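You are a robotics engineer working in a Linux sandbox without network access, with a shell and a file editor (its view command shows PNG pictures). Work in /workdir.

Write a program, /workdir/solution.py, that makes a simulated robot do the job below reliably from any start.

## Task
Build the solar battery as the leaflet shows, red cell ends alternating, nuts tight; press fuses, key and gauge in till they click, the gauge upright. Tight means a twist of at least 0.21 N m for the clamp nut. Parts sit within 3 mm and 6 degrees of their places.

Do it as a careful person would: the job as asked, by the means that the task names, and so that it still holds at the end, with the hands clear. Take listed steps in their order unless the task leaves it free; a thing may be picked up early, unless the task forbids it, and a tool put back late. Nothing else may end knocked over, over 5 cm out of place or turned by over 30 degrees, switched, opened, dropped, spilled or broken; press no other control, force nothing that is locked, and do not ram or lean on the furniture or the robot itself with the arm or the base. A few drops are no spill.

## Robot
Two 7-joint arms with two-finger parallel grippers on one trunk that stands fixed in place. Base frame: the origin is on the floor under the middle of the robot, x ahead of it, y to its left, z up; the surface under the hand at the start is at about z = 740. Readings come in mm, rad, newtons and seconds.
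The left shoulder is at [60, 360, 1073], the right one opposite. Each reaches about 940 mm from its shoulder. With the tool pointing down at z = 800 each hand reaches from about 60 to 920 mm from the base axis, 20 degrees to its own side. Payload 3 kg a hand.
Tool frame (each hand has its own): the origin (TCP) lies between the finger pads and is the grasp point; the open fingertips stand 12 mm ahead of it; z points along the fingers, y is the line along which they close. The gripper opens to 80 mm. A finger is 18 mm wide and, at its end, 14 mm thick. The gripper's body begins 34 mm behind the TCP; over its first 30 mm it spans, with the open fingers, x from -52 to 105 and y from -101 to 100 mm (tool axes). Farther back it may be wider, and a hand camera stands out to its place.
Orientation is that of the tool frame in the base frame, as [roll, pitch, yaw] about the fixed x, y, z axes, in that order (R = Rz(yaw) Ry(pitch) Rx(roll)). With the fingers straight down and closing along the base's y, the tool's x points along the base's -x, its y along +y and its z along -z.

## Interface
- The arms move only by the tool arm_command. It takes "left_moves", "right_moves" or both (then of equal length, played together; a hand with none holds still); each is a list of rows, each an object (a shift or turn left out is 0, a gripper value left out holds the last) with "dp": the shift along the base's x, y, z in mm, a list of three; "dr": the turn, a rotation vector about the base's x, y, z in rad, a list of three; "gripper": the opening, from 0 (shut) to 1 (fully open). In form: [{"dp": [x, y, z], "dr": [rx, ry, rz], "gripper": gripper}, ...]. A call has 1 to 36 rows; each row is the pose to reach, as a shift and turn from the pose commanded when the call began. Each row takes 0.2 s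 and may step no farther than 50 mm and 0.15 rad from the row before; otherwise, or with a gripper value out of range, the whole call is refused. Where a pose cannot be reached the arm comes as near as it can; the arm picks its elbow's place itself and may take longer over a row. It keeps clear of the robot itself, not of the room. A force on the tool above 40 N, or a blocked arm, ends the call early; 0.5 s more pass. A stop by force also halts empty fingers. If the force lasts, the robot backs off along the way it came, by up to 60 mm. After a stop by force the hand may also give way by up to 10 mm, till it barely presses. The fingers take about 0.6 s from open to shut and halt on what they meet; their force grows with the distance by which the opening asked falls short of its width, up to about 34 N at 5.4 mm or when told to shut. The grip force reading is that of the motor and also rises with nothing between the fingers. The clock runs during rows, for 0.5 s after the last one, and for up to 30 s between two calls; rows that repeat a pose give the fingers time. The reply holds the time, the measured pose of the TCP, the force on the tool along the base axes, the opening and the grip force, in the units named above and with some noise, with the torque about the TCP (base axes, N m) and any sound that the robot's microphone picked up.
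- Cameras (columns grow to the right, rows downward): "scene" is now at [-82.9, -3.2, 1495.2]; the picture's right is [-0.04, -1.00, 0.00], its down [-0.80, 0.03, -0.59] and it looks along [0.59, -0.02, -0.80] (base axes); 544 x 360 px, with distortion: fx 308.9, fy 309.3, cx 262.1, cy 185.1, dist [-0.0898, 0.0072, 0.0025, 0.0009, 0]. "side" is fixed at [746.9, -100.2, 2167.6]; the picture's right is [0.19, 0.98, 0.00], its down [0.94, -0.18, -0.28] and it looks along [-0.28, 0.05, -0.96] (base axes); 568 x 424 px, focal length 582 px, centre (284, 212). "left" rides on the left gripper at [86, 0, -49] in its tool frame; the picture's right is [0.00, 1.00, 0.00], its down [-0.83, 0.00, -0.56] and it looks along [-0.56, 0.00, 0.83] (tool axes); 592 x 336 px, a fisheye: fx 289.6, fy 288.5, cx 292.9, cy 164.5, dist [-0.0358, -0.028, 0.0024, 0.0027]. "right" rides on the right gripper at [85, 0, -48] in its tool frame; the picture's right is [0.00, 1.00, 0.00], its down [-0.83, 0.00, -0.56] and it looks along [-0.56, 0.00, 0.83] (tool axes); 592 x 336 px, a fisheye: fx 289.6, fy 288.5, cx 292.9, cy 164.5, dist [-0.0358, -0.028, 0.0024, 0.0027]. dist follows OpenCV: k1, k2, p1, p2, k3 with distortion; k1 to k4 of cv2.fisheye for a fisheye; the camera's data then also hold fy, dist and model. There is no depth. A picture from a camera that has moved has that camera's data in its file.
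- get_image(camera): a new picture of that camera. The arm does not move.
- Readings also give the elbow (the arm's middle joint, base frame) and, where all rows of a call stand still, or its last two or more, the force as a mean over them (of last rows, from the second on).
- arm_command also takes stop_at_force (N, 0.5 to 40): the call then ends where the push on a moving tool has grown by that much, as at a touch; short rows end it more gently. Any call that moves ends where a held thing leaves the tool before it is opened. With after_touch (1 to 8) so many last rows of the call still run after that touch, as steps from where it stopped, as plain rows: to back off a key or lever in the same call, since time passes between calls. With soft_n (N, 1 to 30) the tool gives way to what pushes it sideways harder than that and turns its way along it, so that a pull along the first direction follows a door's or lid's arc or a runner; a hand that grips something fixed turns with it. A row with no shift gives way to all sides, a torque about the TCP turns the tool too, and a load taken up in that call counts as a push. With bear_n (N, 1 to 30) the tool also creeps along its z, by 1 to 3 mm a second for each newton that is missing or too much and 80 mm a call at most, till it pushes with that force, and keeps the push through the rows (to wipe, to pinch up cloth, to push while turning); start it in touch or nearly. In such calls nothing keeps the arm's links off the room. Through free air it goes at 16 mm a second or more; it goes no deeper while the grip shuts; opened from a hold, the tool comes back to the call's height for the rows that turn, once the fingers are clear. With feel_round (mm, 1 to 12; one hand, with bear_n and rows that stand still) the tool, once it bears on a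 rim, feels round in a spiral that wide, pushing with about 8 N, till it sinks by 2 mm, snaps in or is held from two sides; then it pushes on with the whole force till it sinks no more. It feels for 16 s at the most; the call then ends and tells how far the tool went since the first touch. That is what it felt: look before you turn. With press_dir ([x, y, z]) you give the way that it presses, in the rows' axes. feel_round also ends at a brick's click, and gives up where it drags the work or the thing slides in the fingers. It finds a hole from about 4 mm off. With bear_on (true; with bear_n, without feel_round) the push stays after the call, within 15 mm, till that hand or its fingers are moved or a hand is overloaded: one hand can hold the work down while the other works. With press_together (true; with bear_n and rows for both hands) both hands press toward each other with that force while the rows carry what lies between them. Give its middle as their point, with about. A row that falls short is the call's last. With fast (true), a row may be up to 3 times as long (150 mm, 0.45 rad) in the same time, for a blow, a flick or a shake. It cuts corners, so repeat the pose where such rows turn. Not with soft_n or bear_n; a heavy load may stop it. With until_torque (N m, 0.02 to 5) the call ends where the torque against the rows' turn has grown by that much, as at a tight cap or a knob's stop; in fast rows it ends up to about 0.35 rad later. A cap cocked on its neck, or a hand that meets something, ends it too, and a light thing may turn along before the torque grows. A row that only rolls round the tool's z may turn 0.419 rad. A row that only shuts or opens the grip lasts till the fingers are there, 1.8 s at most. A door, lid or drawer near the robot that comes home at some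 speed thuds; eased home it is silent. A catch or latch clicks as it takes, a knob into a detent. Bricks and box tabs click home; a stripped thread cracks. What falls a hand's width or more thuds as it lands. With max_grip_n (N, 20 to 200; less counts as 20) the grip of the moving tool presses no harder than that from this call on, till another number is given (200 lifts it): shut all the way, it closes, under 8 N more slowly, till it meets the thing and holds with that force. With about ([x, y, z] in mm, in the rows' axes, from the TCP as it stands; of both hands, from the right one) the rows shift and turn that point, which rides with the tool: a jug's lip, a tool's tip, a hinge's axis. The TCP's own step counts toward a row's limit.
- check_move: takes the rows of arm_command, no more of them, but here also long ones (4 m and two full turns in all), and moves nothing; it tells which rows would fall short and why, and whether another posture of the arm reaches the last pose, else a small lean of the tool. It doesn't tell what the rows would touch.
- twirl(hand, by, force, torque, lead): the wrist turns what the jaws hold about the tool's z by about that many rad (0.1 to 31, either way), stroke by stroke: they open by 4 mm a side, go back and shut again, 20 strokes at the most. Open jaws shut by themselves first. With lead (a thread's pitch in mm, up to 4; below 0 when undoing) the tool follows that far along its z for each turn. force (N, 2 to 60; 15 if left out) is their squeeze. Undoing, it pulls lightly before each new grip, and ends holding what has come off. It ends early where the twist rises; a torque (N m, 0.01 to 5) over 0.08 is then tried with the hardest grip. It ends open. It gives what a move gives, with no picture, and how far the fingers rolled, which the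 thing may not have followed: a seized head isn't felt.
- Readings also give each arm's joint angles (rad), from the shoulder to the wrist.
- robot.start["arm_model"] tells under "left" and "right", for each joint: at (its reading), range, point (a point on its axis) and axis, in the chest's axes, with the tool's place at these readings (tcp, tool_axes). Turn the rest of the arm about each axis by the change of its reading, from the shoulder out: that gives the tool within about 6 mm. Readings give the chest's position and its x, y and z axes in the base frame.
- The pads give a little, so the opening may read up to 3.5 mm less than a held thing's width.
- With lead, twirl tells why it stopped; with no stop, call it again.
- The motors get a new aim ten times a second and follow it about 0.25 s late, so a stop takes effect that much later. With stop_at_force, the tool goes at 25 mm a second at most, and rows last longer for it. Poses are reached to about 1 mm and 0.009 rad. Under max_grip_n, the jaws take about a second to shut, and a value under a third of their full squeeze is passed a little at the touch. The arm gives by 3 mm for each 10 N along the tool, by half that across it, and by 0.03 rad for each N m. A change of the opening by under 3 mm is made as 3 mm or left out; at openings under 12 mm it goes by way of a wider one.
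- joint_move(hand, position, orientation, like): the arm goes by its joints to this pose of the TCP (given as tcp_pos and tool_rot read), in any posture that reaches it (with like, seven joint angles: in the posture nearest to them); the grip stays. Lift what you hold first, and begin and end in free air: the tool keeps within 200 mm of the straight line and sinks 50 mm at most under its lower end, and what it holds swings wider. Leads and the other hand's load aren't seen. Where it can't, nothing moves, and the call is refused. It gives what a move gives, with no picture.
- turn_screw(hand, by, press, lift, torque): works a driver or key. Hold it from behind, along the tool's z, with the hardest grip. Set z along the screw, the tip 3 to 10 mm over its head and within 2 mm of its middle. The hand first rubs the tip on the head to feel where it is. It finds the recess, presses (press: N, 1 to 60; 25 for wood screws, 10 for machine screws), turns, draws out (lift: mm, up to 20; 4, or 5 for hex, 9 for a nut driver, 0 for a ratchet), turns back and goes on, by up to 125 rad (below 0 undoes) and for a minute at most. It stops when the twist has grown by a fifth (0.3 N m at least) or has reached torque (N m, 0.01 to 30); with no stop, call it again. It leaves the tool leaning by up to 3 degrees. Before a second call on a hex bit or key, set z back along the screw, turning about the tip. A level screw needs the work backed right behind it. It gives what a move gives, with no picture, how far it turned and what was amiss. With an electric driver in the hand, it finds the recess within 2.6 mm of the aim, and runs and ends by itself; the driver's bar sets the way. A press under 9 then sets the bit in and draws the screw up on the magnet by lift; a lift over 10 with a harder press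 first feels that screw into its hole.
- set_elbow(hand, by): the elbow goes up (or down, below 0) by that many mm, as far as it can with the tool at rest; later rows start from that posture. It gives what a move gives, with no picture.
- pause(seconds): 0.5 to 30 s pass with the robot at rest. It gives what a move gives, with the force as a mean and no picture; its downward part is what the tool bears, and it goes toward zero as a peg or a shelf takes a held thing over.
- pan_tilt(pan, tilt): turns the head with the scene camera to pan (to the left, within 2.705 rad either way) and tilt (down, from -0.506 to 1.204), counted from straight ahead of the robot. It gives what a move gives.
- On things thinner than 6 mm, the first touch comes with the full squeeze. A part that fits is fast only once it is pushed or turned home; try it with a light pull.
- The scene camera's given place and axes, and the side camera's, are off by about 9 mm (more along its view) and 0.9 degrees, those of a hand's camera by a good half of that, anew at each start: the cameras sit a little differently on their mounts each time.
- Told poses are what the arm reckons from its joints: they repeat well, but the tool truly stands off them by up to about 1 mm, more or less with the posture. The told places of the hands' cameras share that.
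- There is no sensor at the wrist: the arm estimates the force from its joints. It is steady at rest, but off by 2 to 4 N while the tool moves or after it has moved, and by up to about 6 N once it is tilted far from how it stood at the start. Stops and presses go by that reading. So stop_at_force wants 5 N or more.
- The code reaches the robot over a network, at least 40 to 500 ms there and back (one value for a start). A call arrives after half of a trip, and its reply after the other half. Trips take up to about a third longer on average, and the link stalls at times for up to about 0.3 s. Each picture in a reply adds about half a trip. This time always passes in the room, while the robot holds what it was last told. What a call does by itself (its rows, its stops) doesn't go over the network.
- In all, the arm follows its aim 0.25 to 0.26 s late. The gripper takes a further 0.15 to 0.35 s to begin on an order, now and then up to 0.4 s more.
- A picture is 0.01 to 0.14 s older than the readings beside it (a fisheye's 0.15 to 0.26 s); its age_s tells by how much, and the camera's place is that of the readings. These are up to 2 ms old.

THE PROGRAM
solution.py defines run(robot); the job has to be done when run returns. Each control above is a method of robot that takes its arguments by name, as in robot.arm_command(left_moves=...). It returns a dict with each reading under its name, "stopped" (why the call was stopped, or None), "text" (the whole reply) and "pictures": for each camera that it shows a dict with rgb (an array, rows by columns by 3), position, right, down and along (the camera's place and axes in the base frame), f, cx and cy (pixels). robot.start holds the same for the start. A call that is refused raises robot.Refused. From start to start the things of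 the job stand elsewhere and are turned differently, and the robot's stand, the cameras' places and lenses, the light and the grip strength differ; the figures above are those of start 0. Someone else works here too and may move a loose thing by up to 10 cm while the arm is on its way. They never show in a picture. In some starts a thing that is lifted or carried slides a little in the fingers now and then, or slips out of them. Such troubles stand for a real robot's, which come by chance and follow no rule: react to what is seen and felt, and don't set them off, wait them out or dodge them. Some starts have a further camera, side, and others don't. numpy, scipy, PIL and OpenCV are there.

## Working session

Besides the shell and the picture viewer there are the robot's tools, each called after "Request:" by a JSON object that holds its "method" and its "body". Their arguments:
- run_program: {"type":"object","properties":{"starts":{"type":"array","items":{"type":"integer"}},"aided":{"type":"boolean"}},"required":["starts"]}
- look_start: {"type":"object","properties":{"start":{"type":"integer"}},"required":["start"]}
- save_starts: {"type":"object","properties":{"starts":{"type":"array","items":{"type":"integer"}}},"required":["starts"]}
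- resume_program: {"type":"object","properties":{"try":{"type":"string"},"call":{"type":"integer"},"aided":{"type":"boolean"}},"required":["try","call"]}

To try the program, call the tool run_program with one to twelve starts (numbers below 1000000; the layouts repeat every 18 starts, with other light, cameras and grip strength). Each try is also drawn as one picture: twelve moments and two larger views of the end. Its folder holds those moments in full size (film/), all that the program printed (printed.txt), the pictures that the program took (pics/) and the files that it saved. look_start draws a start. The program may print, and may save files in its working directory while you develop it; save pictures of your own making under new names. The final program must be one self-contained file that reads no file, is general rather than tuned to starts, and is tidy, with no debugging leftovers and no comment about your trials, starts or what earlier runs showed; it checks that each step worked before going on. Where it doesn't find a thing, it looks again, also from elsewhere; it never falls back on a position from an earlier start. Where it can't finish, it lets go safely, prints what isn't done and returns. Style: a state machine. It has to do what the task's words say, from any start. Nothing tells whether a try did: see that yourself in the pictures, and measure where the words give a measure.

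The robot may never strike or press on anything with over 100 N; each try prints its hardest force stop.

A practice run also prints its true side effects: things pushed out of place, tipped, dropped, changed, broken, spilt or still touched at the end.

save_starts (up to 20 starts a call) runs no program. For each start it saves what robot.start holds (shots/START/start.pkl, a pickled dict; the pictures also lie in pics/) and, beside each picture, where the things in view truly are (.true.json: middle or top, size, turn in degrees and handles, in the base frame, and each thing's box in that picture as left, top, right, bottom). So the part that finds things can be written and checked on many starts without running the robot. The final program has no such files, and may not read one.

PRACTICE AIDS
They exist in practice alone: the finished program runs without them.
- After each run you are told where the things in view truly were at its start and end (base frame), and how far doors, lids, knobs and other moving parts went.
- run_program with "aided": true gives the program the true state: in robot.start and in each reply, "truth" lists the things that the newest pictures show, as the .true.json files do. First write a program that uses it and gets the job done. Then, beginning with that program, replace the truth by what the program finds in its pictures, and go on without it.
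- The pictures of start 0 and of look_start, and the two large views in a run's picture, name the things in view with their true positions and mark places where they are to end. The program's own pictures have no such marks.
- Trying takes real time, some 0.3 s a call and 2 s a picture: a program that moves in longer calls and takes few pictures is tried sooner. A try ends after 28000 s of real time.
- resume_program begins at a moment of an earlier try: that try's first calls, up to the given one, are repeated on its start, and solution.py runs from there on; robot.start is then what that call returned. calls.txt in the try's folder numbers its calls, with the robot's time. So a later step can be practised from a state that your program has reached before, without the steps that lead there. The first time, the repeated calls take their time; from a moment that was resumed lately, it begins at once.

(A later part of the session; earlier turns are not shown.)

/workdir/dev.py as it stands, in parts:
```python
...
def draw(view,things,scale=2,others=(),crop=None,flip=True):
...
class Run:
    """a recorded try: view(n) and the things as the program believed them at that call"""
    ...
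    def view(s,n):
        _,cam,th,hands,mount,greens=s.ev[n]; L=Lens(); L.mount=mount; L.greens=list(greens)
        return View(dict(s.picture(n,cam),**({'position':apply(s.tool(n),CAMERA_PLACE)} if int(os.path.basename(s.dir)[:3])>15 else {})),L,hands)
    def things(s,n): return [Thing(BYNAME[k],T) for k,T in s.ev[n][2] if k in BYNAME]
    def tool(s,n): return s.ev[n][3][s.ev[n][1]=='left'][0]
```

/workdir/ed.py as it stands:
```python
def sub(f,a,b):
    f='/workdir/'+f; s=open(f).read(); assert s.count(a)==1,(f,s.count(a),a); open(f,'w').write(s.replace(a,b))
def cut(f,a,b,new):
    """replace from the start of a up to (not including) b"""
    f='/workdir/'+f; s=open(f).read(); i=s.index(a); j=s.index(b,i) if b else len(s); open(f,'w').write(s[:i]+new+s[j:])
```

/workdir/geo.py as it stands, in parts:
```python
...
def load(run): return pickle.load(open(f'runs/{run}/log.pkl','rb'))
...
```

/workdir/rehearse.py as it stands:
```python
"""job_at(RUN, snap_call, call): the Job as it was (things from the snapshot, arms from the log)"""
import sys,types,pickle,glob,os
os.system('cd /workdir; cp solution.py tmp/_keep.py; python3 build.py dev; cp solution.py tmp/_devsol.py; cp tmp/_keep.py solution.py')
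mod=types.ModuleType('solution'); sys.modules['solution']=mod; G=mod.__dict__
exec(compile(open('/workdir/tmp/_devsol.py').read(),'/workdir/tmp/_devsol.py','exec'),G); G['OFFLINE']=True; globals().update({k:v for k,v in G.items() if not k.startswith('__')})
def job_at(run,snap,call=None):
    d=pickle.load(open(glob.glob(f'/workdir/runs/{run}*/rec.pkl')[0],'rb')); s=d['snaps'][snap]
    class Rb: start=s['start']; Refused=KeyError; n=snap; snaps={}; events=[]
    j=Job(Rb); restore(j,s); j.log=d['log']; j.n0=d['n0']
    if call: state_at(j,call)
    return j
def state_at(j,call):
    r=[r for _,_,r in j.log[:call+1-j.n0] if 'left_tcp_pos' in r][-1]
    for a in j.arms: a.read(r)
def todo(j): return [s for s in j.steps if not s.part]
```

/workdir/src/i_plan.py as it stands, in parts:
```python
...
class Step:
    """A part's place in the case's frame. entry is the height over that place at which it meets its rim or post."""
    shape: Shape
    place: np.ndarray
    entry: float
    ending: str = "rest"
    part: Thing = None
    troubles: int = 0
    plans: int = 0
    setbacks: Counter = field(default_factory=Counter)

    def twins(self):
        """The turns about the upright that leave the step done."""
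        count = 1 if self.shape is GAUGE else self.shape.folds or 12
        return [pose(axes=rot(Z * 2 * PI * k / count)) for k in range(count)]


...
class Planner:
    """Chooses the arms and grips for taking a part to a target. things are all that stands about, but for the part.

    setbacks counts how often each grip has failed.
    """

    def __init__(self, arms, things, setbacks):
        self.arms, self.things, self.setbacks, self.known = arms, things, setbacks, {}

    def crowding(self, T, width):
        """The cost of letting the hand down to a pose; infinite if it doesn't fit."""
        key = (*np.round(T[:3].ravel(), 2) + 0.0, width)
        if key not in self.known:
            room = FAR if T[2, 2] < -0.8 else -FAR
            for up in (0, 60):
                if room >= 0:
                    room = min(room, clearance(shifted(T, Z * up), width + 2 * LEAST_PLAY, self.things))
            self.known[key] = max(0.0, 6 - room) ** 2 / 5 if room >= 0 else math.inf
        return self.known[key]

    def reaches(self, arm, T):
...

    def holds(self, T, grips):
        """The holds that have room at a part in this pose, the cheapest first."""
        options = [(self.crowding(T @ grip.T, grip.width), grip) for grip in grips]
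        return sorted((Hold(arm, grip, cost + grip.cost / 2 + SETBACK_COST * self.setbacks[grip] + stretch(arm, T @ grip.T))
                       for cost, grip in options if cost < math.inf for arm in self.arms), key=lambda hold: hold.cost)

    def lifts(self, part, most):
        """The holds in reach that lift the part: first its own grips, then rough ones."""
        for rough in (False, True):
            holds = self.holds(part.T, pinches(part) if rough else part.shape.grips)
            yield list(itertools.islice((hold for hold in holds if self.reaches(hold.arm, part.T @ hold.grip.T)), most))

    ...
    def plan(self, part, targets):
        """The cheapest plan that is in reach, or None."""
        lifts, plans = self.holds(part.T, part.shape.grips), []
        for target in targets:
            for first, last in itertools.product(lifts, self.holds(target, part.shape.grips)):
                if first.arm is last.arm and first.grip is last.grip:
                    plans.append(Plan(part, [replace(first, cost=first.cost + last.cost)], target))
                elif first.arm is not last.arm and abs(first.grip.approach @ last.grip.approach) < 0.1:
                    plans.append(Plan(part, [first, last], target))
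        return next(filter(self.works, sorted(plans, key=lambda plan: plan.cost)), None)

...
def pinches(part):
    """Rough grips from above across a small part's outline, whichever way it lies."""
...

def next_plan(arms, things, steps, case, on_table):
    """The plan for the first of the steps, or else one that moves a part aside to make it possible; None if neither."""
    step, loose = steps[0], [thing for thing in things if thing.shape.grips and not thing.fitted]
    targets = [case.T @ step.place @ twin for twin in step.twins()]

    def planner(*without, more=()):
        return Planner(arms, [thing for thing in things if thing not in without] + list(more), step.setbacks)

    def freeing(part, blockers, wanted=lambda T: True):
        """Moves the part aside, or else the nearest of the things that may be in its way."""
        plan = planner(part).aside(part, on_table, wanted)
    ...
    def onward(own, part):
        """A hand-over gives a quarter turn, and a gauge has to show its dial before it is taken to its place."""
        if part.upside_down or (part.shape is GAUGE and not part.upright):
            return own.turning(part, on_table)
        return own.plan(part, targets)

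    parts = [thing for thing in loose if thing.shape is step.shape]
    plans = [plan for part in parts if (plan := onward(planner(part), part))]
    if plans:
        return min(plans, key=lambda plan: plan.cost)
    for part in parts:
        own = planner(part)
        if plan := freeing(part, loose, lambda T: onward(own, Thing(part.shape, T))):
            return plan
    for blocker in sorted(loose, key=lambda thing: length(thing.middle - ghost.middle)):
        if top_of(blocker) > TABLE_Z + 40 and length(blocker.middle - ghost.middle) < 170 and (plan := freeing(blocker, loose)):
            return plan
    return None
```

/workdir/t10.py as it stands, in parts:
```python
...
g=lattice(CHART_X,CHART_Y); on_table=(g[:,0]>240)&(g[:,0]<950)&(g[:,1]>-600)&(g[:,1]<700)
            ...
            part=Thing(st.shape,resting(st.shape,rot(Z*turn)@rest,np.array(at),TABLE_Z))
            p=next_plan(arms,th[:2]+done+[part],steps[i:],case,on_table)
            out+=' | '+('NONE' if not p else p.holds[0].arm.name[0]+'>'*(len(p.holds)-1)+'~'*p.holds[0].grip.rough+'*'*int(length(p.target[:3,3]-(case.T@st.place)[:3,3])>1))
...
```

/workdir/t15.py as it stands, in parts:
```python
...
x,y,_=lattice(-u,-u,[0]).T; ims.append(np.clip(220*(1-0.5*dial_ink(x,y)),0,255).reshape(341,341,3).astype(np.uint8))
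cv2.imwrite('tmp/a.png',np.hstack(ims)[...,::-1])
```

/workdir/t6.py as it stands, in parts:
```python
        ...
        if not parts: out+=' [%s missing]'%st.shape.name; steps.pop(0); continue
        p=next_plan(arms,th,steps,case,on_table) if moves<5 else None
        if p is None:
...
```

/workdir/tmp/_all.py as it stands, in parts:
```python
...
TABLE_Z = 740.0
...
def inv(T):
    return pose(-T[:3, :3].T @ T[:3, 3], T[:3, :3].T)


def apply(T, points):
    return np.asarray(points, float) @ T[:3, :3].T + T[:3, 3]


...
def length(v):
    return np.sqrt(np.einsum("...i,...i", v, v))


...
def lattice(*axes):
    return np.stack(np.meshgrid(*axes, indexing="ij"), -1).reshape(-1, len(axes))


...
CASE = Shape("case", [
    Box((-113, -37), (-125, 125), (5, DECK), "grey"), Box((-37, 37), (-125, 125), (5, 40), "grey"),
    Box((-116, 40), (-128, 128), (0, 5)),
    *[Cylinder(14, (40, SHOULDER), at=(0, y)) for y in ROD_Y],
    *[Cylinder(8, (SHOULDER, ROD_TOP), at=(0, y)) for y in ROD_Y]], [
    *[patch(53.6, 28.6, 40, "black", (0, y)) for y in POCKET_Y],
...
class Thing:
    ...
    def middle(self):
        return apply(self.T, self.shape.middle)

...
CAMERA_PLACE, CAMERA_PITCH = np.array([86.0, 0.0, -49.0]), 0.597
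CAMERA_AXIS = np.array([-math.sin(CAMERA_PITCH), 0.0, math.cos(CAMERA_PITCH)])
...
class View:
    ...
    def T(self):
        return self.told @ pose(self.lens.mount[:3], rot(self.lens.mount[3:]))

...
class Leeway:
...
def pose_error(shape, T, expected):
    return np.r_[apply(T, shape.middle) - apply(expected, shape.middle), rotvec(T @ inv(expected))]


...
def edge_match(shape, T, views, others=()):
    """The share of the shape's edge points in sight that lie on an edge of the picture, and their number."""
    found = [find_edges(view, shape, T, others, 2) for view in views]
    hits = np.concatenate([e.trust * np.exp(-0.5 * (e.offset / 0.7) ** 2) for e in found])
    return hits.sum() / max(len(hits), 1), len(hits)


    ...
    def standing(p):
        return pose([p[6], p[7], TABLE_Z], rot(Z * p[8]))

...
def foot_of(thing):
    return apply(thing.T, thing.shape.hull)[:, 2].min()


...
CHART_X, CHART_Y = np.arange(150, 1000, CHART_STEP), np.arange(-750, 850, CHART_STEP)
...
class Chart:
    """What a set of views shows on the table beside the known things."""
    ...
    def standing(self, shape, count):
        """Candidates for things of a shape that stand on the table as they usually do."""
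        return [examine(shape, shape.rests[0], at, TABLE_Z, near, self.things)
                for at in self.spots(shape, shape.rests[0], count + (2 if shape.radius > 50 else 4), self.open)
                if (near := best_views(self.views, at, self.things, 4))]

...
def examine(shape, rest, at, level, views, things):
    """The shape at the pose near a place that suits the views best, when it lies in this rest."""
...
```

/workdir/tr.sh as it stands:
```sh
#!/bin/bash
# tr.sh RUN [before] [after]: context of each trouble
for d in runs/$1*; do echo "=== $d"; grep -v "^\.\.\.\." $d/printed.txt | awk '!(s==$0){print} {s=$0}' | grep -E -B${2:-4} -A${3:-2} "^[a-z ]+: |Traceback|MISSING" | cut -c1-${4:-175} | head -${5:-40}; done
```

```bash
cd /workdir && export OMP_NUM_THREADS=1 OPENBLAS_NUM_THREADS=1 && grep -v "^\.\.\.\." runs/016_start20*/printed.txt | cut -c1-200 | sed -n 1,60p; ls runs/016_start20*/
```

```text
    FOUND red fuse [ 327. -126.  751.] up [ 0.91  0.01 -0.41] 0.71
@41 red fuse at [ 327. -126.  751.] left w29 p[12.  0. 23.] z[-0.9  -0.    0.43] > w9 p[ 0. -1. 33.] z[-0.    0.43 -0.9 ] to [490.  48. 760.] yaw 1.6 cpu 27
    sight 43 [-0.5 -0.1 -0.7] [-0.   0.1 -0.3] 0.82 
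    sight 45 [-0.3  0.1 -0.7] [ 0.1  0.6 -0.3] 0.8 
    sight 48 [ 0.4 -0.1  0.5] [-0.1  0.2  0.1] 0.73 
    in hand 50 [-0.1  0.3 -0. ] slid [ 0.9 -3.8] 7.9 4.0 0.44 0.21 SLID
    in hand 54 [0.2 0.2 0. ] slid [-0.7  1.1] -5.4 1.6 0.44 0.14 
    sight 57 [ 0.4 -0.6  2.3] [ 0.1 -1.3 -1.6] 0.75 
    sight 59 [ 0.1 -0.7  0.1] [-1.3  0.1  0.9] 0.7 
    sight 62 [-0.3 -0.3 -0.1] [-0.8  0.1  0. ] 0.65 
    in hand 66 [0.1 0.1 0. ] slid [ 0.  -0.1] -0.3 0.11 0.76 0.01 
    in hand 72 [-0.  0. -0.] slid [-0.8  0.1] -2.4 0.91 0.71 0.01 
    case [-0.31  0.06  0.02] 0.77 223
    in hand 74 [0.1 0.1 0. ] slid [-2.6 -0.3] -9.3 3.16 0.72 -0.07 
    case [-0.67 -0.12 -0.29] 0.69 443
    sunk [ 1.1   0.03 10.56] [-1.3 -2.1  0. ]
      [77] arm_command: the right went: [-0.6, -1.4, -2.1] | stopped in row 3 (right hand): it sank and bears again, or is held from two sides
    felt [ 0.2  -1.37  4.36] [-1.3  0.8 -0.6]
      [79] arm_command: heard: snap
    pressed [ 0.3  -0.17 -0.24] [ 1.  -0.6  8.3]
    case [-0.11 -0.06  0.06] 0.7 383
    check [ 0.07  1.02 -0.68] [-1.6 -0.1  0.1] 0.9
@84 blue fuse at [425. -48. 744.] right w29 p[-11.   0.  16.] z[ 0.96  0.   -0.3 ] > w29 p[ 1.  0. 37.] z[-0.3  -0.   -0.96] to [490.   2. 760.] yaw -0.0 cpu 30
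    sight 86 [ 0.  -0.2 -0.4] [ 0.   0.  -0.1] 0.78 
    sight 88 [-0.   0.1  0.2] [-0.   0.   0.1] 0.76 
blue fuse: the right hand met something on its way to the blue fuse
    FOUND blue fuse [425. -48. 744.] up [-1.   -0.    0.01] 0.85
@99 blue fuse at [425. -48. 744.] right w29 p[-12.   0.  16.] z[ 0.9   0.   -0.43] > w29 p[ 1.  0. 38.] z[-0.43  0.   -0.9 ] to [490.   2. 760.] yaw 3.1 cpu 33
    sight 105 [ 0.3  0.2 -0.7] [ 0.   0.  -0.9] 0.8 
    sight 107 [-0.  0.  0.] [-0.  -0.   0.5] 0.81 
blue fuse: the right hand met something on its way to the blue fuse
    FOUND blue fuse [425. -48. 744.] up [-1.   -0.    0.02] 0.86
@117 blue fuse at [425. -48. 744.] right w29 p[-12.   0.  16.] z[ 0.9   0.   -0.43] > w29 p[ 1.  0. 38.] z[-0.43  0.   -0.9 ] to [490.   2. 760.] yaw 3.1 cpu 36
    sight 120 [ 0.1  0.2 -0.5] [ 0.   0.  -0.3] 0.81 
    sight 122 [-0.1 -0.   0.5] [-0.   0.   0.1] 0.78 
blue fuse: the right hand met something on its way to the blue fuse
    FOUND blue fuse [425. -48. 744.] up [-1.   -0.01  0.01] 0.85
@134 blue fuse at [425. -48. 744.] right w29 p[-12.   0.  16.] z[ 0.9   0.   -0.43] > w29 p[ 1.  0. 38.] z[-0.43  0.   -0.9 ] to [490.   2. 760.] yaw 3.1 cpu 39
    sight 137 [-0.   0.2 -0.3] [-0.   0.  -0.2] 0.79 
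    sight 139 [-0.2 -0.1  0.4] [-0.   0.   0.7] 0.79 
blue fuse: the right hand met something on its way to the blue fuse
    FOUND blue fuse [425. -48. 745.] up [-1.    0.01 -0.03] 0.84
@152 blue fuse at [425. -48. 745.] right w29 p[-12.   0.  16.] z[ 0.9   0.   -0.43] > w29 p[ 1.  0. 38.] z[-0.43  0.   -0.9 ] to [490.   2. 760.] yaw 3.1 cpu 42
    sight 158 [ 0.4  0.  -0.7] [ 0.  -0.  -0.3] 0.82 
    sight 160 [-0.1  0.2 -0. ] [-0.1 -0.1 -0.1] 0.82 
blue fuse: the right hand met something on its way to the blue fuse
    FOUND blue fuse [425. -48. 745.] up [-1.    0.   -0.01] 0.87
@170 blue fuse at [425. -48. 745.] right w29 p[-11.   0.  16.] z[ 0.96  0.   -0.3 ] > w29 p[ 1.  0. 37.] z[-0.3   0.   -0.96] to [490.   2. 760.] yaw 3.1 cpu 46
    sight 173 [ 0.2  0.2 -1. ] [-0.   0.   0.1] 0.8 
    sight 175 [-0.1 -0.1  0.3] [0.  0.1 0. ] 0.78 
blue fuse: the right hand met something on its way to the blue fuse
    FOUND blue fuse [425. -48. 745.] up [-1.    0.    0.01] 0.85
@189 blue fuse at [425. -48. 745.] right w29 p[-11.   0.  16.] z[ 0.96  0.   -0.3 ] > w29 p[ 1.  0. 37.] z[-0.3  -0.   -0.96] to [490.   2. 760.] yaw -0.0 cpu 49
    sight 192 [ 0.3  0.4 -1.7] [-0.  -0.  -0.9] 0.76 
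    sight 194 [-0.3 -0.1 -0. ] [0.  0.1 1.2] 0.75 
blue fuse: the right hand met something on its way to the blue fuse
    FOUND blue fuse [425. -48. 744.] up [-1.  0.  0.] 0.85
@205 blue fuse at [425. -48. 744.] right w29 p[-12.   0.  16.] z[ 0.9   0.   -0.43] > w29 p[ 1.  0. 38.] z[-0.43  0.   -0.9 ] to [490.   2. 760.] yaw 3.1 cpu 52
    sight 211 [ 0.7 -0.2  0.3] [0.  0.  0.4] 0.81 
    sight 213 [-0.4  0.   0.6] [-0.  -0.  -0.1] 0.74 
calls.txt
film
film.png
pics
printed.txt
rec.pkl
solution.py
```

```bash
cd /workdir && ./tr.sh 016_start26 14 22 170 70; cat t17.py; cat dev.py
```

```text
=== runs/016_start26
      [163] arm_command: the left went: [0.0, 1.3, -3.6] | stopped in row 3 (left hand): it sank and bears again, or is held from two sides
    felt [0.21 0.59 3.76] [-0.5  0.1  0.8]
      [165] arm_command: heard: snap
    pressed [ 0.21  0.09 -0.44] [-2.  0.  6.]
    case [ 0.37 -0.11  0.06] 0.84 683
    check [ 0.05 -0.11 -0.05] [ 0.9  0.2 -0.2] 0.68
@170 key at [453. -30. 750.] right w34 p[-7.  0. 20.] z[0.95 0.   0.31] > w9 p[ 0.  0. 34.] z[ 0.  0. -1.] to [490. 104. 756.] yaw -1.6 cpu 33
    sight 176 [0.1 0.1 1.4] [ 0.  -0.  -1.5] 0.7 
    sight 178 [-0.4 -0.2 -0.7] [ 0.   0.  -0.1] 0.68 
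    sight 181 [-0.4 -0.1 -0.7] [-0.1 -0.  -0.2] 0.64 
    in hand 183 [-0.   0.1 -0. ] slid [-0.8  1.4] -5.8 1.63 0.57 0.08 
    in hand 186 [-0.   0.2 -0. ] slid [-0.7  0.3] -8.9 1.71 0.6 0.1 
    sight 188 [-0.4 -0.7 -0.8] [-1.3  0.3 -3. ] 0.61 
    sight 190 [-1.5 -0.3  2.5] [-0.6 -1.  -2.7] 0.64 
key: the left hand met something on its way to the key
    in hand 196 [-0.1  0.  -0. ] slid [-0.5  1.3] -5.7 1.39 0.58 0.1 
    sight 203 [0. 0. 0.] [0. 0. 0.] 0.31 NOT
    FOUND key [627. -98. 750.] up [-0.95 -0.   -0.31] 0.69
@211 key at [627. -98. 750.] right w34 p[-8.  0. 23.] z[0.95 0.   0.31] > w9 p[ 0.  0. 34.] z[ 0.  0. -1.] to [490. 104. 756.] yaw -1.6 cpu 38
    sight 215 [ 0.7 -0.1 -1.7] [-0.   0.2  1.3] 0.7 
    sight 217 [ 0.4  0.2 -0.1] [0.2 0.5 0.3] 0.72 
    sight 220 [-0.6  0.1  1. ] [ 0.2  0.9 -0.3] 0.69 
    in hand 222 [-0.2  0.1 -0. ] slid [ 0.1 -0.9] -0.9 1.02 0.6 0.18 
    in hand 225 [-0.  0. -0.] slid [-1.9  0.8] -1.9 2.04 0.65 0.04 
    sight 228 [ 1.4 -0.9 -0.6] [0.7 0.4 0.3] 0.78 
    sight 230 [-0.4 -0.4 -0.7] [1.3 1.7 0.2] 0.79 
    sight 233 [-0. -0.  0.] [ 0.1  0.1 -0.6] 0.75 
    in hand 237 [-0.  0.  0.] slid [-0.   0.2] -0.7 0.25 0.68 0.01 
    in hand 243 [-0.1  0.1 -0. ] slid [-0.  0.] -0.6 0.15 0.66 0.01 
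    case [ 0.39 -0.18 -0.  ] 0.8 378
    in hand 245 [-0.1  0.  -0. ] slid [-0.1  0.1] -1.3 0.33 0.64 0.05 
    case [ 0.29 -0.17  0.29] 0.79 693
    sunk [-0.04 -0.08  2.61] [-1.3  0.7  2.9]
      [248] arm_command: heard: snap
    pressed [0.16 0.42 1.31] [-0.8  3.3  6.4]
    case [ 0.16 -0.1   0.48] 0.77 613
    check [-0.04 -0.16  0.26] [1.2 0.5 0.8] 0.66
from dims2 import *
def multi(shape,T0,vs,lee,oth):
    c=[]
    for ax,t in [(Z,0)]+list(itertools.product((X,Y,Z),(-0.17,0.17))):
        T=fit(shape,turned(T0,T0[:3,:3]@ax*t,apply(T0,shape.middle)),vs,lee,oth,(5,3,2,1.5)); c.append(judged(shape,T,vs[-2:],oth))
    return c[0],max(c,key=lambda t:t.quality)
for g in groups('016','key',12):
    out=[]
    for k in (1,2,3):
        vs=g['views'][:k]; t0=time.time(); a,b=multi(KEY,g['T'],vs,NEAR,g['others']); p=propped(a,vs[-2:],g['others'])
        out.append(f"{a.quality:.2f}>{b.quality:.2f} {b.T[2,1:3].round(2)} P{p.quality+0.07:.2f} {p.T[2,1]:.2f}")
    print(g['id'][0],' | '.join(out),round(time.time()-t0,1))
R=Run('016_start26')
for ns in ([188],[188,190]):
    vs=[R.view(n) for n in ns]; t=[t for t in R.things(188) if t.shape is KEY][0]; a,b=multi(KEY,t.T,vs,UNSTEADY,[]); print(a.quality,b.quality,pose_error(KEY,b.T,t.T))
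import glob,pickle,sys,time
_src=''.join(open(f).read() for f in sorted(glob.glob('/workdir/src/*.py')))
open('/workdir/tmp/_all.py','w').write(_src)
exec(compile(_src,'/workdir/tmp/_all.py','exec'))
from geo import mosaic,lab,grid
np.set_printoptions(precision=2,suppress=True,linewidth=170)
def draw(view,things,scale=2,others=(),crop=None,flip=True):
    im=cv2.resize(np.clip(view.image,0,255).astype(np.uint8),None,fx=scale,fy=scale,interpolation=cv2.INTER_CUBIC)
    allp=[]
    for t in things:
        P=apply(t.T,t.shape.contours(apply(inv(t.T),view.eye))[0])
        P=P[view.sees(P+0.5*unit(view.eye-P),[o for o in list(things)+list(others) if o is not t])]
        uv=(view.project(P)+0.5)*scale-0.5; allp.append(uv)
        for u,v in uv: cv2.circle(im,(int(round(u*4)),int(round(v*4))),3,(255,0,255),-1,cv2.LINE_AA,2)
    if crop is not None:
        c=((view.project(np.array(crop[0],float))+0.5)*scale).astype(int); r=crop[1]
        im=cv2.getRectSubPix(im,(2*r,2*r),(float(c[0]),float(c[1])))
    return np.ascontiguousarray(im[::-1,::-1]) if flip and view.fisheye else im
PAL=np.array([(0,90,0),(255,0,0),(255,130,0),(255,255,0),(160,255,60),(0,80,255),(190,140,100),(90,0,110),(128,128,128),(255,255,255),(0,255,255),(0,255,255)])
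def classes(view):
    c=view.colours[:10]; return (PAL[c.argmax(0)]*(c.max(0)[...,None]/255)).astype(np.uint8)
def tool_of(reply,name):
    return pose(reply[name+'_tcp_pos'],Rotation.from_euler('xyz',reply[name+'_tool_rot']).as_matrix()),reply[name+'_grip_width']
def load_views(run):
    """-> start, lenses, list of (camera, View, call no)"""
    L=pickle.load(open(f'runs/{run}/rec.pkl','rb'))
    lenses={k:Lens() for k in ('left','right','scene','side')}; hands={}; out=[]
    for n,(name,kw,r) in enumerate(L):
        for a in ('left','right'):
            if a+'_tcp_pos' in r: hands[a]=tool_of(r,a)
        for cam,p in (r.get('pictures') or {}).items():
            out.append((cam,View(p,lenses[cam],list(hands.values())),n))
    return L[0][2],lenses,out
def truth(k):
    seen={}
    for f in glob.glob(f'shots/{k}/pics/*.true.json'):
        for t in __import__('json').load(open(f))['things']: seen[(t['name'],tuple(t['centre']))]=t
    return list(seen.values())
import os
SURVEYS={k:f'006_start{k}' for k in (0,1,2)}|{k:f'008_start{k}' for k in (3,4,5,6,8,11,14,16)}
def survey(k):
    s,lenses,V=load_views(SURVEYS[k]); f=f'tmp/cal{k}.pkl'
    if not os.path.exists(f):
        d={}
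        for cam in ('right','left'):
            case=calibrate_on_case(lenses[cam],[v for c,v,n in V if c==cam and n>0][-7:]); d[cam]=(lenses[cam].mount,case.T)
        pickle.dump(d,open(f,'wb'))
    d=pickle.load(open(f,'rb'))
    for cam in d: lenses[cam].mount=d[cam][0]
    views=[v for c,v,n in V if c in d and n>0]
    T=d['right'][1].copy(); T[2,3]=TABLE_Z
    return s,V,views,Thing(CASE,fit(CASE,T,views,STANDING,reaches=(3,2,1.5)))
ALL=[FULL_RACK,CASE,BLOCK,RACK,LEAFLET,KEY,GAUGE,INSULATOR,CELL,LINK,PRESSURE_PLATE,NUT,*FUSES.values(),*TERMINALS.values()]
BYNAME={s.name:s for s in ALL}
def saved(k): return [Thing(BYNAME[n],T,quality=q) for n,T,q in pickle.load(open(f'tmp/things{k}.pkl','rb'))]
class Run:
    """a recorded try: view(n) and the things as the program believed them at that call"""
    def __init__(s,name):
        s.dir=glob.glob(f'/workdir/runs/{name}*')[0]; d=pickle.load(open(s.dir+'/rec.pkl','rb')); s.log=d['log']; s.n0=d['n0']; s.snaps=d['snaps']; s.ev={e[0]:e for e in d['events']}
        s.pics={}
        for f in glob.glob(s.dir+'/pics/*.json'):
            if 'true' not in f: s.pics.setdefault(tuple(__import__('json').load(open(f))['position']),[]).append(f[:-5]+'.png')
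    def picture(s,n,cam):
        p=dict(s.log[n-s.n0][2]['pictures'][cam]); fs=s.pics[tuple(p['position'])]
        f=[f for f in fs if os.path.basename(f) in (f'{n:03d}_{cam}.png',f'{n-s.n0:03d}_{cam}.png')] or fs
        p['rgb']=np.ascontiguousarray(cv2.imread(f[0])[...,::-1]); return p
    def view(s,n):
        _,cam,th,hands,mount,greens=s.ev[n]; L=Lens(); L.mount=mount; L.greens=list(greens)
        return View(dict(s.picture(n,cam),**({'position':apply(s.tool(n),CAMERA_PLACE)} if int(os.path.basename(s.dir)[:3])>15 else {})),L,hands)
    def things(s,n): return [Thing(BYNAME[k],T) for k,T in s.ev[n][2] if k in BYNAME]
    def tool(s,n): return s.ev[n][3][s.ev[n][1]=='left'][0]
```

```bash
cd /workdir && export OMP_NUM_THREADS=1 OPENBLAS_NUM_THREADS=1 && cat dims2.py | head -40; time python3 t17.py 2>&1 | tail -20
```

```text
"""tunes model sizes on the grasp views (part on the table) of a batch"""
from dev import *
import re
def groups(prefix,name,most=10,skip=0):
    out=[]
    for d in sorted(glob.glob(f'runs/{prefix}*')):
        R=None; lines=open(d+'/printed.txt').read().split('\n'); c=0
        for i,l in enumerate(lines):
            if re.match(r'@\d+ .*'+name+' at',l) and all(x.startswith('    sight') and 'NOT' not in x for x in lines[i+1:i+4]):
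                c+=1
                if c!=1+skip: continue
                ns=[int(x.split()[1]) for x in lines[i+1:i+4]]; R=R or Run(os.path.basename(d)); th=R.things(ns[-1])
                t=min((t for t in th if t.shape.name.endswith(name)),key=lambda t:length(t.middle-R.tool(ns[-1])[:3,3]))
                if foot_of(t)<TABLE_Z+3: out.append(dict(views=[R.view(n) for n in ns],T=t.T,others=[o for o in th if o is not t and length(o.middle-t.middle)<150],id=(d[-2:],ns),shape=t.shape))
    return out[:most]
def tune(mk,p,G,steps=(1,0.5,0.25),rest=None,lee=Leeway((3,3,0.4),(.004,.004,.05))):
    def score(p):
        s=mk(**p); tot=0
        for g in G:
            T=g['T']
            if rest is not None:
                r=rest(p); up=T[2,:3]
                T=T@pose(axes=rot(swing(r[2],up))) if 0 else T
            T=shifted(T,Z*(TABLE_Z-apply(T,s.hull)[:,2].min()))
            T=fit(s,T,g['views'],lee,g['others'],(4,2,1.5)); tot+=np.mean([edge_match(s,T,[v],g['others'])[0] for v in g['views']]); g['Tn']=T
        return tot/len(G)
    best=score(p); print(len(G),round(best,3),p,flush=True)
    for st in steps:
        for _ in range(2):
            ch=0
            for k in p:
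                for d in (st,-st):
                    q=dict(p); q[k]+=d; s=score(q)
                    if s>best+1e-3: best,p,ch=s,q,1; break
            if not ch: break
        score(p)
        for g in G: g['T']=g['Tn']
        print(round(best,3),p,flush=True)
    print('feet',np.round([apply(g['T'],mk(**p).hull)[:,2].min()-TABLE_Z for g in G],1),'up',np.round([g['T'][2,2] for g in G],2))
    return p
21 0.79>0.79 [ 0.   -0.32] P0.79 0.00 | 0.74>0.74 [ 0.   -0.32] P0.74 0.01 | 0.67>0.67 [ 0.   -0.32] P0.70 0.01 0.4
22 0.79>0.81 [ 0.16 -0.31] P0.61 0.00 | 0.75>0.75 [ 0.16 -0.31] P0.77 0.00 | 0.65>0.65 [ 0.   -0.31] P0.70 0.01 0.4
23 0.80>0.80 [ 0.   -0.32] P0.80 0.00 | 0.72>0.72 [ 0.   -0.32] P0.77 0.00 | 0.63>0.63 [ 0.   -0.32] P0.75 -0.00 0.4
26 0.70>0.74 [-0.   -0.15] P0.27 0.16 | 0.67>0.69 [ 0.   -0.15] P0.76 0.15 | 0.62>0.65 [ 0.   -0.15] P0.49 0.17 0.5
29 0.79>0.79 [-0.   -0.33] P0.79 -0.02 | 0.80>0.80 [-0.   -0.33] P0.80 -0.01 | 0.73>0.73 [-0.   -0.33] P0.56 -0.01 0.4
31 0.83>0.83 [-0.16 -0.31] P0.15 -0.11 | 0.81>0.81 [-0.   -0.31] P0.83 -0.01 | 0.75>0.75 [ 0.   -0.31] P0.78 -0.00 0.4
32 0.81>0.87 [-0.16 -0.31] P0.83 0.06 | 0.77>0.78 [ 0.16 -0.31] P0.78 0.04 | 0.70>0.70 [-0.   -0.32] P0.71 0.03 0.4
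33 0.72>0.72 [ 0.   -0.31] P0.33 0.03 | 0.72>0.72 [ 0.   -0.31] P0.74 0.00 | 0.68>0.68 [ 0.   -0.31] P0.71 0.01 0.4
34 0.82>0.82 [-0.   -0.33] P0.82 -0.00 | 0.80>0.80 [ 0.   -0.33] P0.80 0.00 | 0.71>0.71 [ 0.   -0.33] P0.75 0.00 0.4
35 0.74>0.74 [-0.   -0.32] P0.35 0.03 | 0.71>0.71 [-0.   -0.32] P0.73 -0.01 | 0.59>0.59 [-0.   -0.32] P0.66 -0.04 0.4
36 0.69>0.69 [ 0.   -0.32] P0.15 0.03 | 0.67>0.67 [ 0.   -0.32] P0.70 -0.01 | 0.63>0.63 [ 0.   -0.32] P0.69 0.02 0.5
0.5857215262006087 0.6380573399147919 [ 0.7  -0.44 -1.15 -0.03 -0.   -0.17]
0.5902763142917853 0.606823139774358 [ 0.37 -0.36 -0.27 -0.03 -0.01 -0.17]
real	0m12.980s
user	0m12.339s
sys	0m0.318s
```

```bash
cd /workdir && cat x_torque.py; for r in 013 014; do ls -d runs/$r*; grep -v "^\.\.\.\." runs/$r*/printed.txt | cut -c1-220 | tail -50; done; grep -h -A1 "twirl" runs/016_start3[23]*/printed.txt | cut -c1-330 | head -40
```

```text
def run(robot):
    def yaw():
        r=robot.get_image(camera='right'); return [ {k:v for k,v in t.items() if k in('yaw','centre')} if 1 else t for t in r['truth'] if 'nut' in t['name'] and t['centre'][2]>800]
    def show(tag,r): print(tag, r['right_tool_rot'][2], r['right_torque'][2], r['right_grip_width'], '|'.join(l for l in r['text'].split('\n') if l and not l.startswith(('time_s','left_','right_','chest','head pan','left joints','right joints','taken')))[:200])
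    for d in (0.1,0.1,-0.1,-0.1):
        r=robot.arm_command(right_moves=[{'dr':[0,0,d]}]*4); show('free',r)
    r=robot.arm_command(right_moves=[{'gripper':0}]*4); show('shut',r); print([t for t in robot.get_image(camera='right')['truth'] if 'nut' in t['name']])
    for k in range(14):
        r=robot.arm_command(right_moves=[{'dr':[0,0,-0.07]}]*4); print(r['right_tool_rot'][2], r['right_torque'][2], yaw())
    r=robot.arm_command(right_moves=[{'gripper':0.55}]*4); show('open',r); print(yaw())
runs/013_start0
shut [520.5, 109.8, 904.9] [3.126, -0.035, 2.635] [-0.22, 0.08, -0.04] 28.3 
turn [520.5, 109.8, 904.9] [3.126, -0.033, 2.616] [-0.54, 0.12, 0.07] 28.3 
turn [520.5, 109.8, 904.9] [3.128, -0.034, 2.585] [-0.29, -0.04, 0.15] 28.3 
turn [520.5, 109.8, 905.0] [3.124, -0.037, 2.557] [-0.44, 0.19, 0.21] 28.6 
turn [520.5, 109.8, 905.0] [3.124, -0.037, 2.529] [-0.56, 0.22, 0.22] 28.6 
turn [520.4, 109.8, 905.0] [3.126, -0.031, 2.499] [-0.3, 0.24, 0.24] 28.6 
turn [520.4, 109.8, 905.0] [3.126, -0.035, 2.468] [0.21, 0.2, 0.3] 28.6 
turn [520.5, 109.8, 905.0] [3.128, -0.033, 2.442] [0.19, -0.15, 0.31] 28.6 
open [520.5, 109.7, 905.1] [3.121, -0.038, 2.431] [-0.13, 0.15, 0.0] 44.4 
0.4 [520.5, 109.8, 905.4] [3.12, -0.032, 2.501] [0.1, 0.13, 0.01] 44.6 fingers rolled: 0.995|strokes: 2
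0.5 [520.3, 110.0, 905.9] [3.119, -0.03, 2.573] [-0.09, -0.02, -0.03] 44.2 fingers rolled: 0.995|strokes: 2
0.6 [520.6, 109.7, 905.8] [3.114, -0.032, 2.642] [-0.11, -0.15, -0.28] 45.4 fingers rolled: 0.995|strokes: 2
0.8 [520.6, 109.8, 906.1] [3.112, -0.031, 2.716] [0.01, -0.11, -0.05] 45.4 fingers rolled: 0.995|strokes: 2
1.0 [520.6, 108.3, 906.2] [-3.133, -0.04, 1.716] [-0.16, -0.11, -0.15] 45.4 fingers rolled: 0.995|strokes: 1
runs/014_start0
free -3.032 -0.17 44.6 
free -2.936 -0.02 44.6 
free -3.037 0.0 44.6 
free -3.131 -0.01 44.6 
shut -3.131 -0.03 28.6 
[{'name': 'clamp nut', 'centre': [520.0, 110.0, 896.0], 'size': [30.0, 30.0, 17.0], 'yaw': 135.0, 'tilt': 0, 'foot_top_z': [887.0, 904.0]}, {'name': 'clamp nut', 'centre': [684.0, -277.0, 748.0], 'size': [30.0, 30.0, 17.
3.082 0.1 [{'centre': [520.0, 110.0, 896.0], 'yaw': 131.0}]
3.011 0.01 [{'centre': [520.0, 110.0, 896.0], 'yaw': 127.0}]
2.943 0.11 [{'centre': [520.0, 110.0, 896.0], 'yaw': 123.0}]
2.875 0.15 [{'centre': [520.0, 110.0, 896.0], 'yaw': 119.0}]
2.803 0.27 [{'centre': [520.0, 110.0, 896.0], 'yaw': 115.0}]
2.733 0.29 [{'centre': [520.0, 110.0, 896.0], 'yaw': 111.0}]
2.668 0.19 [{'centre': [520.0, 110.0, 896.0], 'yaw': 108.0}]
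2.597 0.18 [{'centre': [520.0, 110.0, 896.0], 'yaw': 104.0}]
2.531 0.49 [{'centre': [520.0, 110.0, 896.0], 'yaw': 101.0}]
2.463 0.47 [{'centre': [520.0, 110.0, 896.0], 'yaw': 98.0}]
2.391 0.41 [{'centre': [520.0, 110.0, 896.0], 'yaw': 95.0}]
2.321 0.26 [{'centre': [520.0, 110.0, 896.0], 'yaw': 95.0}]
2.248 -0.05 [{'centre': [520.0, 110.0, 896.0], 'yaw': 94.0}]
2.18 0.08 [{'centre': [520.0, 110.0, 896.0], 'yaw': 94.0}]
open 2.168 -0.03 44.4 
[{'centre': [520.0, 110.0, 896.0], 'yaw': 94.0}]
      [617] twirl: fingers rolled: 19.373 | strokes: 7
    twirl False [-0.8   0.3   2.84]
      [619] twirl: fingers rolled: 16.057 | strokes: 6
    twirl False [-1.    0.6  -2.56]
      [621] twirl: fingers rolled: 6.144 | strokes: 6 | stopped: the twist at the wrist rose to the torque asked for
    twirl True [-0.1   0.6   1.14]
    case [-0.34  0.38  0.1 ] 0.85 276
--
      [644] twirl: fingers rolled: 17.279 | strokes: 7
    twirl False [-0.1  -0.1   3.11]
      [646] twirl: fingers rolled: 16.232 | strokes: 6
    twirl False [-0.4  -0.4  -1.89]
      [648] twirl: fingers rolled: 11.502 | strokes: 7
    twirl False [-1.9  -1.   -0.19]
      [650] twirl: fingers rolled: 5.934 | strokes: 7 | stopped: the twist at the wrist rose to the torque asked for
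    twirl True [-1.9  -1.2   0.31]
    case [-1.   -1.47  1.48] 0.52 686
--
      [541] twirl: fingers rolled: 16.755 | strokes: 6
    twirl False [-0.7   0.    2.11]
      [543] twirl: fingers rolled: 15.882 | strokes: 6
    twirl False [-0.5   0.   -2.49]
      [545] twirl: fingers rolled: 10.297 | strokes: 6 | stopped: the twist at the wrist rose to the torque asked for
    twirl True [-0.9  -0.5  -0.29]
    case [-0.01  0.6   1.05] 0.85 146
--
      [592] twirl: fingers rolled: 16.93 | strokes: 6
    twirl False [-1.6   0.2   2.83]
      [594] twirl: fingers rolled: 15.882 | strokes: 6
    twirl False [-1.8   0.3  -2.17]
      [596] twirl: fingers rolled: 11.554 | strokes: 8 | stopped: the twist at the wrist rose to the torque asked for
    twirl True [-2.3  -0.7  -0.27]
    case [-0.76 -0.44  1.23] 0.5 724
```

```bash
cd /workdir && for d in runs/016_*; do echo -n "$(basename $d): "; grep -h "twirl:" $d/printed.txt | sed -E 's/.*rolled: ([0-9.]+) \| strokes: ([0-9]+)(.*)/\1\/\2\3/; s/ \| stopped: the twist at the wrist rose to the torque asked for/ T |/' | tr '\n' ' '; echo; done; python3 - <<'E'
import pickle,glob
d=pickle.load(open(glob.glob('/workdir/runs/016_start32*/rec.pkl')[0],'rb'))
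for i,(n,kw,r) in enumerate(d['log']):
    if n=='twirl': print(i,kw,{k:v for k,v in r.items() if not k.startswith(('left','chest','head','text','right_joint','right_elbow'))}); break
for run in sorted(glob.glob('/workdir/runs/016_*/rec.pkl')):
    d=pickle.load(open(run,'rb')); 
    print(run[-11:-8],[ (round(max(r[a+'_grip_force'] for n,kw,r in d['log'] if a+'_grip_force' in r))) for a in('left','right')])
E
```

```text
016_start20: 
016_start21: 16.755/6 15.882/6 5.166/4 T | 16.93/6 15.882/6 7.994/8 T | 
016_start22: 19.199/7 16.232/6 2.374/3 T | 16.93/6 16.232/6 5.061/4 T | 
016_start23: 
016_start26: 18.675/7 15.882/6 3.386/4 T | 17.279/7 16.232/6 4.625/4 T | 
016_start29: 18.675/7 15.882/6 4.416/6 T | 16.755/6 15.882/6 5.166/4 T | 
016_start31: 19.199/7 16.232/6 2.374/4 T | 16.93/6 15.882/6 5.166/4 T | 
016_start32: 19.373/7 16.057/6 6.144/6 T | 17.279/7 16.232/6 11.502/7 5.934/7 T | 
016_start33: 16.755/6 15.882/6 10.297/6 T | 16.93/6 15.882/6 11.554/8 T | 
016_start34: 19.897/7 16.057/6 1.92/4 T | 17.453/7 16.232/6 4.433/4 T | 
016_start35: 
016_start36: 17.104/6 16.232/6 4.625/4 T | 16.93/6 15.882/6 5.166/5 T | 
617 {'hand': 'left', 'by': 22, 'force': 20, 'torque': 0.3, 'lead': 1.25} {'stopped': None, 'time_s': 1341.8, 'right_tcp_pos': [420.3, -497.6, 1080.0], 'right_tool_rot': [-3.136, -0.002, -3.14], 'right_contact_force': [0.9, 0.8, 1.4], 'right_mean force': [0.94, 0.95, 1.35], 'right_torque': [-0.21, -0.08, 0.07], 'right_grip_width': 71.6, 'right_grip_force': 0.1, 'fingers rolled': 19.373, 'strokes': 7, 'pictures': {}}
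t20 [28, 28]
t21 [45, 45]
t22 [32, 32]
t23 [38, 38]
t26 [36, 36]
t29 [38, 38]
t31 [46, 46]
t32 [28, 28]
t33 [29, 29]
t34 [40, 40]
t35 [33, 33]
t36 [29, 29]
```

```bash
cd /workdir
python3 - <<'E'
from ed import *
# planner caution
sub('src/i_plan.py','''    plans: int = 0
''','''    bumps: int = 0
    plans: int = 0
''')
sub('src/i_plan.py','''    setbacks counts how often each grip has failed.
    """

    def __init__(self, arms, things, setbacks):
        self.arms, self.things, self.setbacks, self.known = arms, things, setbacks, {}

    def crowding(self, T, width):
''','''    setbacks counts how often each grip has failed. caution is the extra room that the hand needs where it lifts the part.
    """

    def __init__(self, arms, things, setbacks, caution=0.0):
        self.arms, self.things, self.setbacks, self.caution, self.known = arms, things, setbacks, caution, {}

    def crowding(self, T, width, spare=0.0):
''')
sub('src/i_plan.py','''            self.known[key] = max(0.0, 6 - room) ** 2 / 5 if room >= 0 else math.inf
        return self.known[key]
''','''            self.known[key] = room
        return max(0.0, 6 - self.known[key]) ** 2 / 5 if self.known[key] >= spare else math.inf
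''')
sub('src/i_plan.py','''    def holds(self, T, grips):
        """The holds that have room at a part in this pose, the cheapest first."""
        options = [(self.crowding(T @ grip.T, grip.width), grip) for grip in grips]''','''    def holds(self, T, grips, spare=0.0):
        """The holds that have room at a part in this pose, the cheapest first."""
        options = [(self.crowding(T @ grip.T, grip.width, spare), grip) for grip in grips]''')
sub('src/i_plan.py','pinches(part) if rough else part.shape.grips)','pinches(part) if rough else part.shape.grips, self.caution)')
sub('src/i_plan.py','lifts, plans = self.holds(part.T, part.shape.grips), []','lifts, plans = self.holds(part.T, part.shape.grips, self.caution), []')
sub('src/i_plan.py','def next_plan(arms, things, steps, case, on_table):\n    """The plan for the first of the steps, or else one that moves a part aside to make it possible; None if neither."""\n    step, loose = steps[0], [thing for thing in things if thing.shape.grips and not thing.fitted]',
 'def next_plan(arms, things, step, case, on_table, caution):\n    """The plan for the step, or else one that moves a part aside to make it possible; None if neither."""\n    loose = [thing for thing in things if thing.shape.grips and not thing.fitted]')
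sub('src/i_plan.py','+ list(more), step.setbacks)','+ list(more), step.setbacks, caution)')
cut('src/i_plan.py','    for blocker in sorted(loose, key=lambda thing: length(thing.middle - ghost.middle)):',None,'''    near = sorted((thing for thing in loose if length(thing.middle - ghost.middle) < 170), key=top_of, reverse=True)
    if any(onward(planner(part, *near), part) for part in parts):
        for blocker in near:
            if plan := freeing(blocker, loose, lambda T: length((T - ghost.T)[:2, 3]) > 190):
                return plan
    return None
''')
E
sed -i 's/next_plan(arms,th,steps,case,on_table)/next_plan(arms,th,steps[0],case,on_table,0)/' t6.py; sed -i 's/steps\[i:\],case,on_table)/steps[i],case,on_table,0)/' t10.py
export OMP_NUM_THREADS=1 OPENBLAS_NUM_THREADS=1
cat > t18.py <<'E'
from rehearse import *
def gd(g): return f"w{g.width:.0f} p{g.T[:3,3].round(0)} z{g.T[:3,2].round(2)}"+' rough'*g.rough
import time
j=job_at('016_start20',84)
for c in (0,2,4):
    t0=time.time(); p=next_plan(j.arms,j.things,todo(j)[0],j.case,j.on_table,c)
    print(c,p and (p.part.shape.name,[gd(h.grip) for h in p.holds],p.target[:3,3]),round(time.time()-t0,1))
E
python3 t18.py
```

```text
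0 ('blue fuse', ['w29 p[-12.   0.  19.] z[ 0.9   0.   -0.43]'], array([568.5 , 347.48, 744.4 ])) 4.6
2 ('blue fuse', ['w38 p[-11.  -1.  18.] z[ 0.96 -0.14 -0.26] rough'], array([523.02, 299.28, 744.4 ])) 5.5
4 ('blue fuse', ['w38 p[-11.  -1.  18.] z[ 0.96 -0.14 -0.26] rough'], array([523.02, 299.28, 744.4 ])) 5.2
```

```bash
cd /workdir && export OMP_NUM_THREADS=1 OPENBLAS_NUM_THREADS=1 && cat > t19.py <<'E'
"""re-finding the case from look_round views"""
from dev import *
import os
for d in sorted(glob.glob('runs/01[56]_*')):
    R=Run(os.path.basename(d)); ns=sorted(R.ev); trip=[]
    for n in ns:
        if n<45: continue
        th=R.things(n); case=th[0]; T=R.tool(n); eye=apply(T,CAMERA_PLACE); ax=T[:3,:3]@CAMERA_AXIS
        hit=eye+ax*270
        if length((hit-case.middle)[:2])<130 and abs(hit[2]-800)<70 and T[2,3]>930: trip.append(n)
    gr=[]
    for n in trip:
        if gr and n-gr[-1][-1]<=4 and len(gr[-1])<3: gr[-1].append(n)
        else: gr.append([n])
    gr=[g for g in gr if len(g)==3]
    print(d,gr[:6])
E
python3 t19.py
```

```text
runs/015_start10 [[555, 559, 561]]
runs/015_start12 []
runs/015_start19 []
runs/015_start24 []
runs/015_start7 []
runs/015_start9 []
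runs/016_start20 []
runs/016_start21 []
runs/016_start22 []
runs/016_start23 [[234, 236, 239], [249, 251, 253]]
runs/016_start26 []
runs/016_start29 []
runs/016_start31 []
runs/016_start32 []
runs/016_start33 []
runs/016_start34 [[197, 199, 202]]
runs/016_start35 [[233, 235, 237]]
runs/016_start36 []
```

```bash
cd /workdir && export OMP_NUM_THREADS=1 OPENBLAS_NUM_THREADS=1 && cat > t20.py <<'E'
"""re-finding the case from look_round views"""
from dev import *
sets=[('015_start10',[555,559,561]),('016_start23',[234,236,239]),('016_start23',[249,251,253]),('016_start34',[197,199,202]),('016_start35',[233,235,237]),('016_start22',None)]
ims=[]
for run,ns in sets:
    R=Run(run); ns=ns or [n for n in sorted(R.ev) if 550<=n<=562][:3]
    vs=[R.view(n) for n in ns]; th=R.things(ns[0]); case=th[0]
    inside=lambda t: np.all(np.abs(apply(inv(case.T),t.middle)-CASE.middle)[:2]<[78,128]) and foot_of(t)>TABLE_Z+5
    loose=[t for t in th[1:] if not inside(t)]
    t0=time.time(); g=lattice(CHART_X,CHART_Y)
    c=Chart(vs,loose,length(g-case.middle[:2])<170).standing(CASE,1); t1=time.time()-t0
    print(run,ns,len(th)-1-len(loose),'fitted',round(t1,1),[(round(t.quality,2),pose_error(CASE,t.T,case.T)[[0,1,5]]) for t in c])
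    for off in ([0,0],[45,-40],[-70,60]):
        t0=time.time(); t=examine(CASE,CASE.rests[0],case.middle+[*off,0],TABLE_Z,vs,loose)
        print('    ',off,round(t.quality,2),pose_error(CASE,t.T,case.T)[[0,1,5]],np.round(edge_match(CASE,t.T,vs,loose),2),round(time.time()-t0,1))
    ims+= [draw(v,[t],1) for v in vs]
cv2.imwrite('tmp/a.png',np.vstack([np.hstack(ims[i:i+3]) for i in range(0,len(ims),3)])[...,::-1])
E
python3 t20.py
```

```text
015_start10 [555, 559, 561] 18 fitted 1.0 [(0.43, array([-0.96,  0.62, -0.  ]))]
     [0, 0] 0.44 [-0.46  0.34 -0.  ] [   0.33 1745.  ] 0.8
     [45, -40] 0.27 [  3.15 -12.03  -0.2 ] [   0.14 1701.  ] 0.7
     [-70, 60] 0.29 [-0.05 -0.71 -0.08] [   0.15 1738.  ] 0.8
016_start23 [234, 236, 239] 4 fitted 0.5 [(0.62, array([-3.23, -0.75, -0.  ]))]
     [0, 0] 0.75 [-0.44 -0.03 -0.  ] [   0.64 1782.  ] 0.9
     [45, -40] 0.63 [-0.93 -3.02 -0.  ] [   0.47 1796.  ] 0.9
     [-70, 60] 0.75 [-0.45 -0.21 -0.  ] [   0.64 1781.  ] 0.9
016_start23 [249, 251, 253] 4 fitted 1.2 [(0.75, array([ 0.23, -0.13,  0.  ]))]
     [0, 0] 0.76 [ 0.03  0.18 -0.  ] [   0.64 1836.  ] 1.0
     [45, -40] 0.68 [-1.08  0.69 -0.  ] [   0.52 1836.  ] 1.0
     [-70, 60] 0.75 [-0.01  0.08 -0.  ] [   0.64 1836.  ] 0.9
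016_start34 [197, 199, 202] 3 fitted 0.5 [(0.68, array([-0.29, -1.76,  0.  ]))]
     [0, 0] 0.77 [-0.17  0.06 -0.  ] [   0.64 1914.  ] 1.1
     [45, -40] 0.64 [-0.99 -2.25  0.  ] [   0.45 1899.  ] 0.9
     [-70, 60] 0.77 [-0.16 -0.16 -0.  ] [   0.64 1912.  ] 1.0
016_start35 [233, 235, 237] 4 fitted 0.8 [(0.74, array([0.29, 0.8 , 0.  ]))]
     [0, 0] 0.73 [ 0.15  0.27 -0.  ] [   0.6 1759. ] 1.0
     [45, -40] 0.57 [-1.72  1.06  0.  ] [   0.38 1753.  ] 1.0
     [-70, 60] 0.72 [ 0.11  0.1  -0.  ] [   0.6 1760. ] 0.9
016_start22 [551, 557, 559] 18 fitted 2.1 [(0.36, array([-0.59,  0.31, -0.  ])), (0.14, array([-96.8 ,  29.74,   0.84])), (0.21, array([-16.43, -61.18,  -0.32]))]
     [0, 0] 0.36 [-0.11 -0.09  0.  ] [   0.32 1941.  ] 0.8
     [45, -40] 0.34 [-1.19  1.57 -0.  ] [   0.26 1938.  ] 0.8
     [-70, 60] 0.21 [ 0.15 74.   -3.05] [   0.14 1934.  ] 0.7
```

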